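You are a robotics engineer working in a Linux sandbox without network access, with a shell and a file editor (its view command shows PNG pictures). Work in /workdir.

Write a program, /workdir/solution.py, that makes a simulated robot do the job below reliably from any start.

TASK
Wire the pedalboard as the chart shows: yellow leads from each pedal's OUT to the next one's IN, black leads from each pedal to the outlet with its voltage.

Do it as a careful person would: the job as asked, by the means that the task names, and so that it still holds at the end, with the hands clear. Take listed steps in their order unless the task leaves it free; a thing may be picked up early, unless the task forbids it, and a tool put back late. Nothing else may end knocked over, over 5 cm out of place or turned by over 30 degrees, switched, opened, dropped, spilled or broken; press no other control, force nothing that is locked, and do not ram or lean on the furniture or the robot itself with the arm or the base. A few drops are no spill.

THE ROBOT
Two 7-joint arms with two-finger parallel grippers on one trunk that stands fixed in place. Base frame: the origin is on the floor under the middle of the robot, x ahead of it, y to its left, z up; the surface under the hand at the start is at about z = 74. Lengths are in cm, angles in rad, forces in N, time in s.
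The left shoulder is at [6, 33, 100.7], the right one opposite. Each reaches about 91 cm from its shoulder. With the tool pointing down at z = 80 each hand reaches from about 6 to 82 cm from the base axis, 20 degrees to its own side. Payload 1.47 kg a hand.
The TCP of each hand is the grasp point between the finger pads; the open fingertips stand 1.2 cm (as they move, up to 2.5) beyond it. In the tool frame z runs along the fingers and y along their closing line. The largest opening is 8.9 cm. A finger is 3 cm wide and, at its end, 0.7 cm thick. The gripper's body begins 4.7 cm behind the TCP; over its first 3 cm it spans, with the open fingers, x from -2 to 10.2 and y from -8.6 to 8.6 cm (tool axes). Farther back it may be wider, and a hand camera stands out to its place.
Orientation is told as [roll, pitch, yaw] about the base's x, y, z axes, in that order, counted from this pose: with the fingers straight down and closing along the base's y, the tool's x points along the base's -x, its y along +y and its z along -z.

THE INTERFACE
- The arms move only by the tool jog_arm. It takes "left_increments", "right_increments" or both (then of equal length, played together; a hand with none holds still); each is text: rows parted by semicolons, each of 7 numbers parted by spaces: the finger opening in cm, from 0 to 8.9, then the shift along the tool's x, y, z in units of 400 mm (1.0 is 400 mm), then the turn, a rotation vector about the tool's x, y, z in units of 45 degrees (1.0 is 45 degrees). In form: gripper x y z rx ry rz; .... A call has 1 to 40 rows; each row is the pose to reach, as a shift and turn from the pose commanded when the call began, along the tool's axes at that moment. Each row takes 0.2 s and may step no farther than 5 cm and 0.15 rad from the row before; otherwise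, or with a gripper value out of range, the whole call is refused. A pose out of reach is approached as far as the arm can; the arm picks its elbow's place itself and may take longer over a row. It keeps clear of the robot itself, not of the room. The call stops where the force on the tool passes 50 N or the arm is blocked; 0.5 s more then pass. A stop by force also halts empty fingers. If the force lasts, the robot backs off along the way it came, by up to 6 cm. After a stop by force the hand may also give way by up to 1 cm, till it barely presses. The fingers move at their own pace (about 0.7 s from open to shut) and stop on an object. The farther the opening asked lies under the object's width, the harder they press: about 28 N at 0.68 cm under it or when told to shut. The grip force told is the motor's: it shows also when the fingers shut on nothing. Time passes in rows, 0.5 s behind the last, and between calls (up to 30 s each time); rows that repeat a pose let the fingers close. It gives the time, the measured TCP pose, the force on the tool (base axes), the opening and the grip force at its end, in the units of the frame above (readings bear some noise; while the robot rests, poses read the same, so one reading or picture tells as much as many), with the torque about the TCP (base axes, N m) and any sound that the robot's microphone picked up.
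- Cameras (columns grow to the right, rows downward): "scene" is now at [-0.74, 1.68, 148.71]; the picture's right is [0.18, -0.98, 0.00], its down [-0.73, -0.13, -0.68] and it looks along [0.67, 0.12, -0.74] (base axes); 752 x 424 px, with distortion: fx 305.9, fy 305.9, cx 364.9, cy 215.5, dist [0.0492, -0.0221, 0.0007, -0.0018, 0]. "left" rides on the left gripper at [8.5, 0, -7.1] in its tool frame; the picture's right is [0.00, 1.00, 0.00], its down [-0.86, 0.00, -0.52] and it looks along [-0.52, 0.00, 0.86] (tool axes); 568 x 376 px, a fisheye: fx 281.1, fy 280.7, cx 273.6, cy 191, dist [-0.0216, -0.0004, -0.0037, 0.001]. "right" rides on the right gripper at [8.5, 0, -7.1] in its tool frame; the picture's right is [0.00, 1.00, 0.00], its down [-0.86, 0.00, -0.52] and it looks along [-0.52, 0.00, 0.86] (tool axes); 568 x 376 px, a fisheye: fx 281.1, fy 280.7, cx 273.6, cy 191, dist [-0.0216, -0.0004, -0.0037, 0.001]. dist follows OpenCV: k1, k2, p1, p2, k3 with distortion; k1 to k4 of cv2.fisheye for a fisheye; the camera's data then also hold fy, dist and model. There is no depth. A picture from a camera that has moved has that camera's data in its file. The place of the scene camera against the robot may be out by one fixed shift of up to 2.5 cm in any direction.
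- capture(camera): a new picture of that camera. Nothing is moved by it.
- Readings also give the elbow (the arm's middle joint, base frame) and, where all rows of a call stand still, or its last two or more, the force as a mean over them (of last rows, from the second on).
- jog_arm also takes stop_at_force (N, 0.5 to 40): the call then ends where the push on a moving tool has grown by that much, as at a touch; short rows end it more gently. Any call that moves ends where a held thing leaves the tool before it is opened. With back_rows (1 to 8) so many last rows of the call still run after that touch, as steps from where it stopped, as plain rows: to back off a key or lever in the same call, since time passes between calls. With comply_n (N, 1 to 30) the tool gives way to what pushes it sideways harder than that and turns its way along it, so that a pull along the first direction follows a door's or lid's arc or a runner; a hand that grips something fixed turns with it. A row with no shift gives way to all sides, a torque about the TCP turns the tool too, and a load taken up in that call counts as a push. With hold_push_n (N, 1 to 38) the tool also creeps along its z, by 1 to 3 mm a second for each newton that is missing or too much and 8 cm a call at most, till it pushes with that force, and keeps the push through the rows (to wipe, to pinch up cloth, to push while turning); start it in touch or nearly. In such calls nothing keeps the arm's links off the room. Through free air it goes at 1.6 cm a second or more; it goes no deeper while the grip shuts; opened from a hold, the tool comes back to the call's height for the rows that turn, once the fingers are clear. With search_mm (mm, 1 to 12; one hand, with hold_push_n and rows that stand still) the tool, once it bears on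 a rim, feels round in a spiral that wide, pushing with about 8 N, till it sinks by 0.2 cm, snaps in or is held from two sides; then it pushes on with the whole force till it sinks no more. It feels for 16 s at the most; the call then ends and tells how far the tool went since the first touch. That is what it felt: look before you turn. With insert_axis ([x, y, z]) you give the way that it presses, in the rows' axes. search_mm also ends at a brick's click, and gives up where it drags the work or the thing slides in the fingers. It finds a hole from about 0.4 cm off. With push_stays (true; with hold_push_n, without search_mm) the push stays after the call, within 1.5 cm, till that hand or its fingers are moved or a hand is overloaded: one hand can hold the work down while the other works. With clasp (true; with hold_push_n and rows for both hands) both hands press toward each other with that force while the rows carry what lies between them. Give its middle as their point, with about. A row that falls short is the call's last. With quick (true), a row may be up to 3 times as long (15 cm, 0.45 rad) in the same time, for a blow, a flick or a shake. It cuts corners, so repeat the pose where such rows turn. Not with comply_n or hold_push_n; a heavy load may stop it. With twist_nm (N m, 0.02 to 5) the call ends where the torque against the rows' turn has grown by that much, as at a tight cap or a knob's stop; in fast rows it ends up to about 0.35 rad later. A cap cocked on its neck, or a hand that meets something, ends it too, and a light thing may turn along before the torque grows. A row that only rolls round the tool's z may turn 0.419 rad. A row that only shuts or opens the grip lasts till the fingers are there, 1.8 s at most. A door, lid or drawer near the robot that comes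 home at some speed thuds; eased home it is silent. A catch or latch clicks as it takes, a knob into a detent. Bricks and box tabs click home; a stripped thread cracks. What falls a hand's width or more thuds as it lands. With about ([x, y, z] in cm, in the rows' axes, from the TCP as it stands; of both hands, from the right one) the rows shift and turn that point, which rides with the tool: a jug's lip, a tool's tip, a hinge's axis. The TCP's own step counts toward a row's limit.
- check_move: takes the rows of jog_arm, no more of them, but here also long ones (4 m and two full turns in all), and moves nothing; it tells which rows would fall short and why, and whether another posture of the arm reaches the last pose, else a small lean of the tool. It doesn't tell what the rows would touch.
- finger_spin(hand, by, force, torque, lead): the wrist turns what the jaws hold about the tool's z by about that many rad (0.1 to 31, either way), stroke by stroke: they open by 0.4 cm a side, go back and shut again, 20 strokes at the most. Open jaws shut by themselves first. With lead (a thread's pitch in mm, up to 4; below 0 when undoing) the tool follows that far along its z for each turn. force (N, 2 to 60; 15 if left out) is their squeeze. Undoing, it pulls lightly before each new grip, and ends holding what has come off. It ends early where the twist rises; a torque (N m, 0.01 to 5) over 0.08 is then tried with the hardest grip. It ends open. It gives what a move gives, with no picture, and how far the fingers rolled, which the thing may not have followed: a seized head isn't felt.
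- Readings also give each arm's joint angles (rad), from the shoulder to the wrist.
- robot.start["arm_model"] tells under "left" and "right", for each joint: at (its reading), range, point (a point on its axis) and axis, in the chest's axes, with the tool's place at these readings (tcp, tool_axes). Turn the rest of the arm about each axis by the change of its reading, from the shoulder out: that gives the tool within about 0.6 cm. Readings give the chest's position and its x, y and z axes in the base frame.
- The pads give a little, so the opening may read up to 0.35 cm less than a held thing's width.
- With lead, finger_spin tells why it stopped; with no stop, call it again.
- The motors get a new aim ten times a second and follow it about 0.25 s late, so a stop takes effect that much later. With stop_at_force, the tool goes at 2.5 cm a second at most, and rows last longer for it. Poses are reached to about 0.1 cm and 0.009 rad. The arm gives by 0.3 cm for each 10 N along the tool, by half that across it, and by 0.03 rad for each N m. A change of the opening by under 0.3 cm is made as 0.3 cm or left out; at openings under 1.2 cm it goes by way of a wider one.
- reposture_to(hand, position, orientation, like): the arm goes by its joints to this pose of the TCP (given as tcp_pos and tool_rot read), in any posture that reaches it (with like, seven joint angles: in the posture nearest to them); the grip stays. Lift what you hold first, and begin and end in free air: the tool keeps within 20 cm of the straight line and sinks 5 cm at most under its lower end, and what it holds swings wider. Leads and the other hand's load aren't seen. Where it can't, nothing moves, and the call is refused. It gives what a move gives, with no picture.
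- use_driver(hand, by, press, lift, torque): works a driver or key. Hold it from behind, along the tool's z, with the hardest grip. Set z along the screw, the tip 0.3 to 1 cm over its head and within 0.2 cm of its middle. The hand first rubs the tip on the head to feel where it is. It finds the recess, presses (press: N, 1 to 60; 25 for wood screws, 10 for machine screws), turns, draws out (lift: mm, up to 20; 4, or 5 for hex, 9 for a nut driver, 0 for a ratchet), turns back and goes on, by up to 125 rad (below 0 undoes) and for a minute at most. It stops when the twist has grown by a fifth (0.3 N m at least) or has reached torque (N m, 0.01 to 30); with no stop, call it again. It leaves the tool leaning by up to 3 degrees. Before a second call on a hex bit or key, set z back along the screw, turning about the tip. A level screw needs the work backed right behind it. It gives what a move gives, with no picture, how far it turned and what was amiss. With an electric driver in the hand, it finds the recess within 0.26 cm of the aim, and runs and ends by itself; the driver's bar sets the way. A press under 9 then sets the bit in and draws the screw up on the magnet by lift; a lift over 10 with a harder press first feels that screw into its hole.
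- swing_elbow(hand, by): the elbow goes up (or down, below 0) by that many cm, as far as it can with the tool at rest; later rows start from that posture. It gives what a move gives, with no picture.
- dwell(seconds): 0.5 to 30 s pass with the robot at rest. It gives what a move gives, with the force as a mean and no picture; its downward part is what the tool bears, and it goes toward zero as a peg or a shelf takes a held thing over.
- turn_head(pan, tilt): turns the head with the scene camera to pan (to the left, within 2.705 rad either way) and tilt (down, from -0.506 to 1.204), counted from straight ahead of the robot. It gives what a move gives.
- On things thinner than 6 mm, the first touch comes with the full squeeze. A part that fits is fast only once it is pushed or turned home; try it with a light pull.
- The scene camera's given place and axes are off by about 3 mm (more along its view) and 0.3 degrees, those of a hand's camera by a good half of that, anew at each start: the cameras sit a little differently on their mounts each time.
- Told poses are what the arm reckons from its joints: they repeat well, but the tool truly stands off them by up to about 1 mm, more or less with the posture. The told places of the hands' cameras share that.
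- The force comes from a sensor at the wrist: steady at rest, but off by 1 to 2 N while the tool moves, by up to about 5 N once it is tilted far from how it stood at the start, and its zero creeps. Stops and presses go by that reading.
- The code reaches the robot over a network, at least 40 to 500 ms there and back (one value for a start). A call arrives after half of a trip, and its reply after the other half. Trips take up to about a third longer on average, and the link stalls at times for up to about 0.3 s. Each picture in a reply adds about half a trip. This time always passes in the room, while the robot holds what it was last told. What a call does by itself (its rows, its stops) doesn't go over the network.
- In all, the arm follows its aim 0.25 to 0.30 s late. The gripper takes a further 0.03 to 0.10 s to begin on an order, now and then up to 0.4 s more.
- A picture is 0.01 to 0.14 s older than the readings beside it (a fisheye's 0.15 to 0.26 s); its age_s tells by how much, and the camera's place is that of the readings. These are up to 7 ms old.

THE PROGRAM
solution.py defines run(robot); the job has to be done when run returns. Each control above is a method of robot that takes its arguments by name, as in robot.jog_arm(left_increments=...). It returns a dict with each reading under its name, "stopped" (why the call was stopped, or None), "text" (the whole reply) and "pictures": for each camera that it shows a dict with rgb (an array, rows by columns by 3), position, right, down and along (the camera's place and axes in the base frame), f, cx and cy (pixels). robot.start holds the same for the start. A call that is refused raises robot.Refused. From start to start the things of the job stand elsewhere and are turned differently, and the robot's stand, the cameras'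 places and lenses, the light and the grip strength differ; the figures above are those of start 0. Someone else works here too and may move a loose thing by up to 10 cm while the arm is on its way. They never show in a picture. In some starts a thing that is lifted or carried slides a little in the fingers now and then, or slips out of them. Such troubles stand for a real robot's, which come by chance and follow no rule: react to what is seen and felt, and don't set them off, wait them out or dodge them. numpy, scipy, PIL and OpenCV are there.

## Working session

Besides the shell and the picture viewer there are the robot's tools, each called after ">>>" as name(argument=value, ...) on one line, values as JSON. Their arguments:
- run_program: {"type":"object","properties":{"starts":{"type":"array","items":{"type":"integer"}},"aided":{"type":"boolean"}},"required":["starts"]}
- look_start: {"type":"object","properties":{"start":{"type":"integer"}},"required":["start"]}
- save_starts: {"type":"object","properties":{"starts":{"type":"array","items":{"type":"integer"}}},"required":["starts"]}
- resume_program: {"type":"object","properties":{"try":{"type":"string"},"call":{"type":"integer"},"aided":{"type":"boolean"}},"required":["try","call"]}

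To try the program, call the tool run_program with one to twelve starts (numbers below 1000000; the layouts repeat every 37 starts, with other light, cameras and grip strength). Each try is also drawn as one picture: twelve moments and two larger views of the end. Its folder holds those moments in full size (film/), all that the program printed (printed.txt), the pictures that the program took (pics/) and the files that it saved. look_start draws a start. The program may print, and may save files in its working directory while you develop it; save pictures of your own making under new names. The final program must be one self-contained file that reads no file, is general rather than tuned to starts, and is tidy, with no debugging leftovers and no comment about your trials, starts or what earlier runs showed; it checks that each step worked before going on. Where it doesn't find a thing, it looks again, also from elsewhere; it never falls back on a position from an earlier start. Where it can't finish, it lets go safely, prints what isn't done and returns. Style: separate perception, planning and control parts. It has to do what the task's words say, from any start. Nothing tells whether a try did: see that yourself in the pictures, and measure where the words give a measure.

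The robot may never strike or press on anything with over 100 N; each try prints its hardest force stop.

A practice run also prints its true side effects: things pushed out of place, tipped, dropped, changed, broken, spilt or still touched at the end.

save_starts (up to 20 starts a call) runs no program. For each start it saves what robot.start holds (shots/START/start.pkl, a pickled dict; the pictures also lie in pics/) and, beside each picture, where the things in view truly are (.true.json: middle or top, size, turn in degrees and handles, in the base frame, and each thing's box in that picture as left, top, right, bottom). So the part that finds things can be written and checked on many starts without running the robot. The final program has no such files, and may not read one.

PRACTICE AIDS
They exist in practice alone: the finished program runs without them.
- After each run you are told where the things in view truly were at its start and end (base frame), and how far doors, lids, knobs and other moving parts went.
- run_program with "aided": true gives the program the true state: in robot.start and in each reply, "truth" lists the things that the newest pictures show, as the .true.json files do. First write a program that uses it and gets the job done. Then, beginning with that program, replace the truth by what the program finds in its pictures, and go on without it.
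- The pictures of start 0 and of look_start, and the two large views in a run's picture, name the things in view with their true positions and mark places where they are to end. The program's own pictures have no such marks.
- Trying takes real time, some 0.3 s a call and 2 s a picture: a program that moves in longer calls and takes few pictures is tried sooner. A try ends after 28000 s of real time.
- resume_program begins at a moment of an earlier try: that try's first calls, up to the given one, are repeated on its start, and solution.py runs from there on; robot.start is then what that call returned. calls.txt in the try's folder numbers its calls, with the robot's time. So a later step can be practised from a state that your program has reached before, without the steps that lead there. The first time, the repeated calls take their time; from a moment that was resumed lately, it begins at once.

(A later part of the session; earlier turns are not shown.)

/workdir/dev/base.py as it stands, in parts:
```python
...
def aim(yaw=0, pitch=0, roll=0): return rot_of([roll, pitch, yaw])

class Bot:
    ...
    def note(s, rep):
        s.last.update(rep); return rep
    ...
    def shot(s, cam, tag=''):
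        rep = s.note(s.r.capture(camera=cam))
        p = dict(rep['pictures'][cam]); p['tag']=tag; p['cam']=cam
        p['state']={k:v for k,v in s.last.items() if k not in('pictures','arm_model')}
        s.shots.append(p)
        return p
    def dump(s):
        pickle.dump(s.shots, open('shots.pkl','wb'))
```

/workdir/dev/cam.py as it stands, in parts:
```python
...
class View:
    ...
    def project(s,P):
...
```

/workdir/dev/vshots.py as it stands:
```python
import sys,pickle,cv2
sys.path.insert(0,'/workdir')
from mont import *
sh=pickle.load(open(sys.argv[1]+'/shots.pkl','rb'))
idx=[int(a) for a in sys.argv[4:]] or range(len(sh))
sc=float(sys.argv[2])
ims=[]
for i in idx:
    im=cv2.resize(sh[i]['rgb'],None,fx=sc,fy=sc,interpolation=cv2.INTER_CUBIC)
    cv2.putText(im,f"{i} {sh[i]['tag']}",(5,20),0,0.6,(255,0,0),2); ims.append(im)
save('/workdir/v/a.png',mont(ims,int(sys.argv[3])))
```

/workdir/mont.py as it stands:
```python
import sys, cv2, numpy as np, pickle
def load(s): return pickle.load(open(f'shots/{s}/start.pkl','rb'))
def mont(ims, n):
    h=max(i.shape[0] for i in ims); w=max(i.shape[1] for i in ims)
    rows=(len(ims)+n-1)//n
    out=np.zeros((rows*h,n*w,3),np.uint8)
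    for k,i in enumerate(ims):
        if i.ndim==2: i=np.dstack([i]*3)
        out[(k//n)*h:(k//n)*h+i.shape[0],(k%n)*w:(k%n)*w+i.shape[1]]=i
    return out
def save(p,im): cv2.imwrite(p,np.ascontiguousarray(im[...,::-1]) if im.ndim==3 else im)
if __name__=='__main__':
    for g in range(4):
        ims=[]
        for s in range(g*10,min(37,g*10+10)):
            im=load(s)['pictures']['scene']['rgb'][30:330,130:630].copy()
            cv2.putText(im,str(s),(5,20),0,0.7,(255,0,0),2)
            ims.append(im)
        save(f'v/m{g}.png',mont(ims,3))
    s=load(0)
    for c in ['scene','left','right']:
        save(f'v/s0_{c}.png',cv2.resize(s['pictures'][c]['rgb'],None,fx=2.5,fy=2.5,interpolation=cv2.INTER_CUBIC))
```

>>> run_program(starts=[0])

```text
start 0: the program ran to its end; ended at 43 s after 34 calls; force stops 0; side effects: none; picture: runs/005_start0/film.png
truly, at the start (base frame, cm): patch lead middle [55.6, 20.5, 74.3]; patch plug middle [50.6, 28.7, 74.7], turned -2.0 degrees; patch plug middle [54.4, 30.0, 74.7], turned -14.0 degrees; patch lead middle [56.6, 3.3, 74.3]; patch plug middle [50.4, 10.6, 74.7], turned 7.0 degrees; patch plug middle [53.9, 12.5, 74.7], turned -4.0 degrees; patch lead middle [63.9, -14.8, 74.3]; patch plug middle [60.0, -6.1, 74.7], turned -15.0 degrees; patch plug middle [63.9, -5.3, 74.7], turned -29.0 degrees; power lead middle [63.6, 48.9, 74.3]; power plug middle [53.9, 46.3, 74.6], turned 76.0 degrees; power plug middle [53.6, 50.3, 74.6], turned -22.0 degrees; power lead middle [70.7, 39.8, 74.2]; power plug middle [63.8, 32.2, 74.6], turned 95.0 degrees; power plug middle [63.1, 36.2, 74.6], turned -74.0 degrees; power lead middle [65.8, -23.4, 74.6]
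truly, at the end (base frame, cm): patch lead middle [58.8, 32.1, 75.9]; patch plug middle [56.4, 43.2, 74.7], turned 177.0 degrees; patch plug middle [70.6, 32.4, 78.7], turned -106.0 degrees; patch lead middle [56.6, 3.3, 74.3]; patch plug middle [50.4, 10.6, 74.7], turned 7.0 degrees; patch plug middle [53.9, 12.5, 74.7], turned -4.0 degrees; patch lead middle [63.9, -14.8, 74.3]; patch plug middle [60.0, -6.1, 74.7], turned -15.0 degrees; patch plug middle [63.9, -5.3, 74.7], turned -29.0 degrees; power lead middle [63.6, 49.0, 74.3]; power plug middle [53.9, 46.4, 74.6], turned 96.0 degrees; power plug middle [53.6, 50.3, 74.6], turned -73.0 degrees; power lead middle [70.7, 39.8, 74.2]; power plug middle [63.8, 32.2, 74.6], turned 94.0 degrees; power plug middle [63.1, 36.2, 74.6], turned -74.0 degrees; power lead middle [65.8, -23.4, 74.6]
 -1.5, -2.7] gap 1.39 stopped in row 4 (left hand): it sank and bears again, or is held from two sides; the commanded pose is now the measured one pics [] real 20.4
t: 38.0
left_tcp_pos: [69.03, 32.4, 80.78]
left_tool_rot: [-0.004, 0.007, -3.14]
left_force: [3.5, -1.5, -2.7]
left_mean force: [-12.47, -1.72, 2.06]
left_torque: [-0.01, 0.03, -0.04]
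left_finger_gap: 1.39
left_gripper_force: 27.8
left_joint angles: [0.021, 0.709, -0.012, 1.499, 0.007, 0.927, 0.009]
left_elbow: [29.09, 32.59, 119.48]
right_tcp_pos: [56.07, 8.11, 84.07]
right_tool_rot: [-0.004, 1.006, -2.1]
right_force: [0.3, 0.2, 0.1]
right_mean force: [0.31, 0.23, 0.26]
right_torque: [-0.02, 0.02, 0.01]
right_finger_gap: 8.87
right_gripper_force: 0.1
right_joint angles: [0.435, 0.525, 0.239, 1.915, 2.248, 0.346, -2.602]
right_elbow: [22.8, -23.81, 123.53]
left joints allow a turn about the tool's z of: [3.491, -3.491]
the left tool went since the first touch: [1.87, 0.03, 0.05]
chest position: [0.03, -0.02, 100.7]
chest axes: [[1.0, -0.0001, -0.0002], [0.0001, 1.0, 0.0], [0.0002, 0.0, 1.0]]
head pan, tilt: [0.176, 0.829]
heard: snap
stopped in row 4 (left hand): it sank and bears again, or is held from two sides; the commanded pose is now the measured one depth 3.5109816981088784 [ 0.5109817  -0.15316695  0.0698968 ]
go left 1 t 39.2 [69.03, 32.41, 80.78] [-0.004, 0.007, -3.14] F [-0.3, -0.2, -0.1] gap 1.97 None pics [] real 1.8
t: 39.2
left_tcp_pos: [69.03, 32.41, 80.78]
left_tool_rot: [-0.004, 0.007, -3.14]
left_force: [-0.3, -0.2, -0.1]
left_mean force: [-0.13, -0.43, -0.09]
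left_torque: [0.03, -0.06, 0.0]
left_finger_gap: 1.97
left_gripper_force: 0.0
left_joint angles: [0.019, 0.709, -0.012, 1.497, 0.007, 0.927, 0.009]
left_elbow: [29.09, 32.59, 119.48]
right_tcp_pos: [56.05, 8.12, 84.09]
right_tool_rot: [-0.002, 1.006, -2.1]
right_force: [0.4, 0.2, 0.3]
right_mean force: [0.25, 0.19, 0.12]
right_torque: [-0.04, 0.04, 0.02]
right_finger_gap: 8.87
right_gripper_force: 0.0
right_joint angles: [0.435, 0.525, 0.239, 1.915, 2.248, 0.346, -2.602]
right_elbow: [22.8, -23.81, 123.53]
left joints allow a turn about the tool's z of: [3.491, -3.491]
chest position: [0.01, -0.02, 100.7]
chest axes: [[1.0, 0.0, 0.0], [0.0, 1.0, 0.0], [0.0, 0.0, 1.0]]
head pan, tilt: [0.176, 0.829]
go left 5 t 40.8 [68.94, 32.43, 84.83] [-0.004, 0.007, -3.14] F [0.0, -0.2, -0.1] gap 1.97 None pics [] real 1.6
go left 5 t 42.7 [61.05, 32.31, 94.74] [-0.002, 0.004, -3.14] F [0.2, -0.1, 0.2] gap 1.97 None pics [] real 1.9
```

```bash
cd /workdir; grep -E "^go|touch|in hand|heard|stopped|depth" runs/005_start0/printed.txt | cut -c1-260; python3 dev/vshots.py runs/005_start0 1.0 3 0 2 4 5 6 8 9 10 11 12 14 15
```

```text
go right 8 t 2.2 [50.04, -5.08, 100.04] [-0.007, 0.298, -0.803] F [0.2, 0.4, 0.0] gap 8.87 None pics [] real 2.2
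go right 13 t 5.7 [56.03, 8.15, 84.07] [-0.003, 1.005, -2.102] F [0.3, 0.3, 0.1] gap 8.87 None pics [] real 3.3
go left 18 t 9.9 [45.04, 27.99, 100.0] [0.002, 0.0, 2.498] F [-0.1, -0.3, -0.1] gap 2.81 None pics [] real 4.5
go left 19 t 14.4 [55.03, 28.25, 84.73] [0.002, 0.121, -1.236] F [-0.3, -0.5, 0.3] gap 2.81 None pics [] real 4.5
go left 3 t 15.8 [55.0, 28.25, 77.67] [0.002, 0.118, -1.238] F [-0.1, -0.4, 0.0] gap 2.81 None pics [] real 1.5
go left 14 t 18.2 [54.98, 28.25, 76.64] [0.002, 0.118, -1.238] F [0.0, -0.3, 0.7] gap 2.81 stopped in row 9 (left hand): the force on the tool changed by as much as was asked; the commanded pose now lies on the row's line, as far along as the tool got pics [] 
stopped in row 9 (left hand): the force on the tool changed by as much as was asked; the commanded pose now lies on the row's line, as far along as the tool got
touch [-0.01886033 -0.01078332 -0.04567624]
go left 1 t 19.1 [54.99, 28.27, 76.73] [0.002, 0.121, -1.237] F [-0.1, -0.2, -0.1] gap 2.81 None pics [] real 0.9
go left 1 t 20.0 [55.0, 28.27, 76.75] [-0.007, 0.12, -1.248] F [-0.2, -0.1, 0.5] gap 1.39 None pics [] real 1.5
in hand [ 1.87023465 -0.00683305  2.29046468] [ 0.99277005 -0.00797795  0.11976633]
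go left 2 t 21.3 [54.96, 28.27, 81.7] [0.0, 0.121, -1.237] F [-0.4, -0.2, -0.2] gap 1.39 None pics [] real 2.7
go left 20 t 26.2 [59.47, 32.55, 80.66] [-0.002, 0.122, -3.14] F [-0.1, -0.4, -0.4] gap 1.39 None pics [] real 14.0
go left 6 t 28.2 [65.07, 32.5, 80.74] [-0.002, 0.122, -3.14] F [0.3, -0.6, -0.5] gap 1.39 None pics [] real 7.2
go left 1 t 29.1 [65.06, 32.54, 80.75] [0.009, 0.117, 3.136] F [0.5, -0.6, -0.1] gap 1.39 None pics [] real 2.1
go left 14 t 32.7 [66.67, 32.4, 80.73] [0.001, 0.122, 3.133] F [2.2, -1.9, -1.3] gap 1.39 stopped in row 14 (left hand): the force on the tool changed by as much as was asked; the commanded pose now lies on the row's line, as far along as the tool got pics [] 
stopped in row 14 (left hand): the force on the tool changed by as much as was asked; the commanded pose now lies on the row's line, as far along as the tool got depth 1.150981698108879
go left 4 t 38.0 [69.03, 32.4, 80.78] [-0.004, 0.007, -3.14] F [3.5, -1.5, -2.7] gap 1.39 stopped in row 4 (left hand): it sank and bears again, or is held from two sides; the commanded pose is now the measured one pics [] real 20.4
the left tool went since the first touch: [1.87, 0.03, 0.05]
heard: snap
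stopped in row 4 (left hand): it sank and bears again, or is held from two sides; the commanded pose is now the measured one depth 3.5109816981088784 [ 0.5109817  -0.15316695  0.0698968 ]
go left 1 t 39.2 [69.03, 32.41, 80.78] [-0.004, 0.007, -3.14] F [-0.3, -0.2, -0.1] gap 1.97 None pics [] real 1.8
go left 5 t 40.8 [68.94, 32.43, 84.83] [-0.004, 0.007, -3.14] F [0.0, -0.2, -0.1] gap 1.97 None pics [] real 1.6
go left 5 t 42.7 [61.05, 32.31, 94.74] [-0.002, 0.004, -3.14] F [0.2, -0.1, 0.2] gap 1.97 None pics [] real 1.9
```

View /workdir/v/a.png

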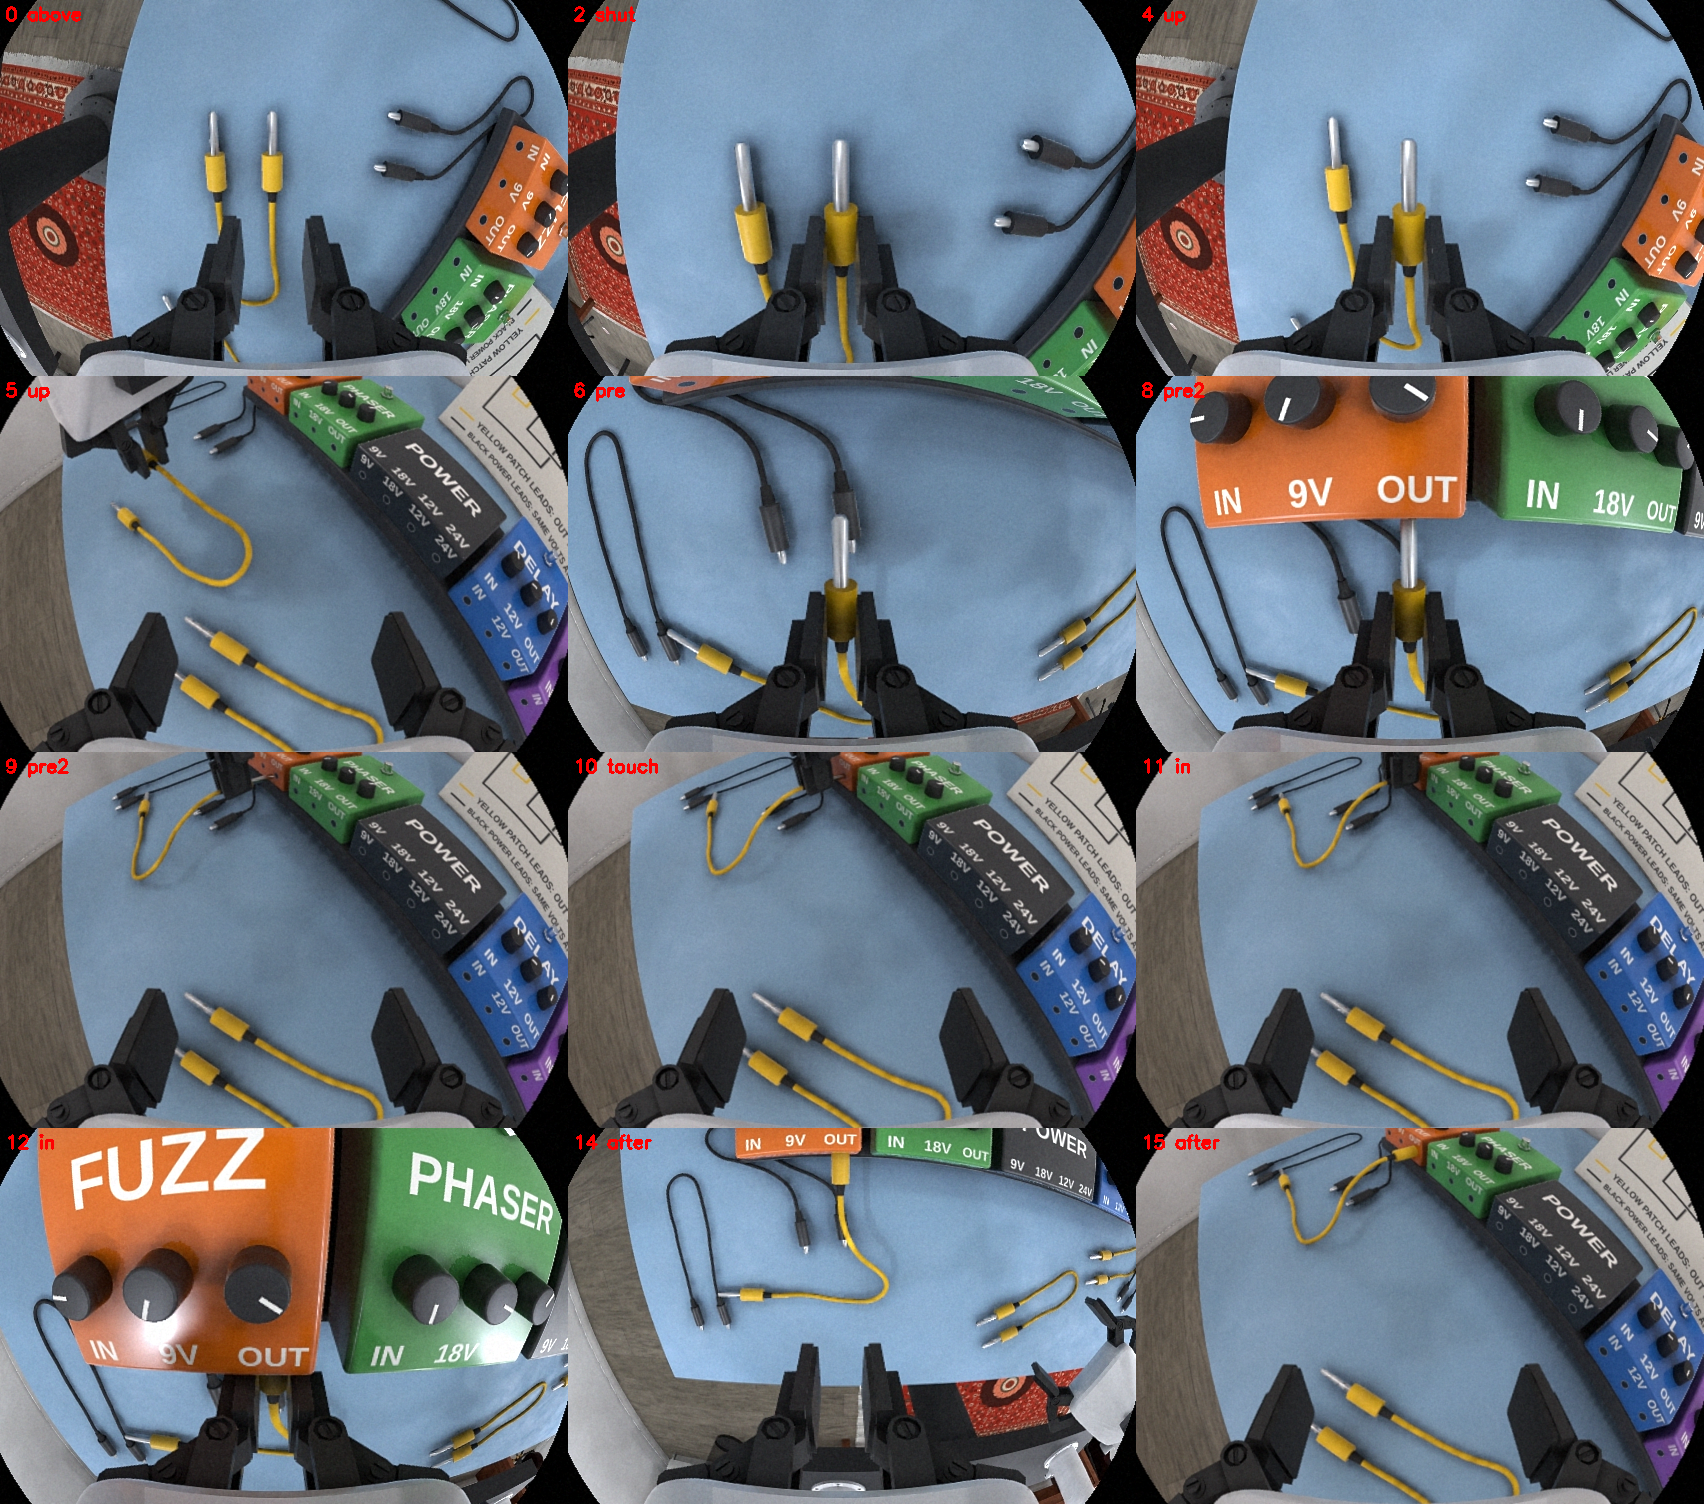

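```bash
cd /workdir; cat > dev/rough.py <<'E'
PEDALS = [('FUZZ', 22.5, 18), ('PHASER', 12.0, 122), ('DELAY', -12.0, 215), ('REVERB', -22.5, 280)]
def top_view(view, z, x0, x1, y0, y1, s):
    xs=x0+np.arange(int((x1-x0)*s))/s; ys=y0+np.arange(int((y1-y0)*s))/s
    P=np.stack(np.broadcast_arrays(xs[:,None],ys[None,:],float(z)),-1)
    uv=view.project(P).astype(np.float32)
    return cv2.remap(view.rgb,uv[...,0],uv[...,1],cv2.INTER_LINEAR)
def rough_board(views):
    s=2; x0,x1,y0,y1=35,105,-50,70
    maps=np.zeros((4,(x1-x0)*s,(y1-y0)*s),np.float32)
    for v in views:
        hsv=cv2.cvtColor(top_view(v,81,x0,x1,y0,y1,s).astype(np.float32)/255,cv2.COLOR_RGB2HSV)
        for k,(_,_,hue) in enumerate(PEDALS):
            dh=np.abs((hsv[...,0]-hue+180)%360-180)
            sat=(0.62,0.35,0.62,0.35)[k]; tol=(12,30,18,25)[k]
            maps[k]=np.maximum(maps[k],(dh<tol)&(hsv[...,1]>sat)&(hsv[...,2]>0.12))
    best=(-1,)
    H,W=maps.shape[1:]
    for yaw in np.radians(np.arange(-30,31,1.5)):
        c,sn=np.cos(yaw),np.sin(yaw)
        tot=np.zeros((H,W),np.float32)
        for k,(_,v,_) in enumerate(PEDALS):
            m=cv2.blur(maps[k],(9*s+1,12*s+1))
            dx,dy=(5.5*c-v*sn)*s,(5.5*sn+v*c)*s
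            tot+=cv2.warpAffine(m,np.float32([[1,0,-dy],[0,1,-dx]]),(W,H))
        tot=cv2.GaussianBlur(tot,(0,0),1.5)
        i,j=np.unravel_index(tot.argmax(),tot.shape)
        if tot[i,j]>best[0]: best=(float(tot[i,j]),x0+i/s,y0+j/s,float(yaw))
    return best
E
cat > dev/e4.py <<'E'
def tool_for(phi, tilt):
    return aim(phi+np.pi, tilt)
def both(b, ways, grip=None):
    rows={h:b.rows(h,w,grip,4.5,0.145) for h,w in ways.items()}
    n=max(map(len,rows.values()))
    rep=b.note(b.r.jog_arm(**{h+'_increments':'; '.join(r+[r[-1]]*(n-len(r))) for h,r in rows.items()}))
    print('both',n,rep['t'],rep['stopped'],[(rep[h+'_tcp_pos'],rep[h+'_tool_rot']) for h in ways])
def run(robot):
    b=Bot(robot)
    try:
        t0=time.time()
        both(b,{'left':[([44,34,104],aim(1.6,0.1)),([54,36,99],tool_for(0,0.55))],'right':[([44,-12,104],aim(-1.6,0.1)),([54,-10,99],tool_for(0,0.55))]},grip=2.6)
        vs=[View(b.shot(h,'survey')) for h in ('left','right')]
        b.shot('scene')
        sc,x,y,yaw=rough_board(vs); print('board',sc,x,y,yaw)
        n=np.array([np.cos(yaw),np.sin(yaw),0]); l=np.array([-n[1],n[0],0]); o=np.array([x,y,74])
        at=lambda u,v,z: o+n*u+l*v+[0,0,z]
        both(b,{'left':[(at(-12,24,14),tool_for(yaw,0.55))],'right':[(at(-12,-24,14),tool_for(yaw,0.55))]})
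        for h in ('left','right'): b.shot(h,'near')
        both(b,{'left':[(at(-9,18,10),tool_for(yaw-0.2,1.1))],'right':[(at(-9,-18,10),tool_for(yaw+0.2,1.1))]})
        for h in ('left','right'): b.shot(h,'face')
        print('real',t0,time.time())
    finally:
        b.dump()
E
cat dev/base.py dev/cam.py dev/rough.py dev/e4.py > solution.py
python3 - <<'E'
import pickle,time
from solution import *
for s in range(0,37,3):
    st=pickle.load(open(f'shots/{s}/start.pkl','rb'))
    t=time.time()
    print(s,np.round(rough_board([View(st['pictures'][c]) for c in ('left','right')]),2),np.round(rough_board([View(st['pictures']['scene'])]),2),round(time.time()-t,2))
E
```

```text
0 [ 2.46 68.   12.5   0.  ] [ 1.34e+00  6.80e+01  1.50e+01 -5.00e-02] 0.12
3 [ 2.61 63.   12.    0.  ] [ 1.73 62.   13.    0.  ] 0.08
6 [ 2.29e+00  6.35e+01 -2.00e+00 -5.00e-02] [ 1.14e+00  6.40e+01 -3.00e+00 -5.00e-02] 0.08
9 [ 2.62e+00  6.70e+01  1.75e+01 -3.00e-02] [ 0.68 68.5  19.   -0.24] 0.08
12 [ 2.74 56.5  12.5   0.  ] [ 2.18 57.   13.5   0.  ] 0.08
15 [ 2.44e+00  5.95e+01  3.50e+00 -3.00e-02] [ 1.99 59.    4.5  -0.08] 0.08
18 [ 2.49e+00  6.20e+01  8.50e+00 -5.00e-02] [ 2.07e+00  6.35e+01  7.50e+00 -5.00e-02] 0.08
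21 [ 2.41 52.   12.5   0.  ] [ 2.13 52.5  12.    0.  ] 0.12
24 [ 2.53 50.   13.    0.  ] [ 2.49 49.5  14.    0.  ] 0.12
27 [ 2.45 65.   13.    0.  ] [ 1.76 64.5  12.   -0.08] 0.08
30 [ 2.58 64.5  18.5  -0.08] [ 2.09 63.5  18.5  -0.1 ] 0.08
33 [ 2.54 54.    2.    0.08] [2.08e+00 5.30e+01 3.50e+00 5.00e-02] 0.08
36 [ 2.5  64.5   8.   -0.08] [ 1.84e+00  6.60e+01  8.00e+00 -5.00e-02] 0.07
```

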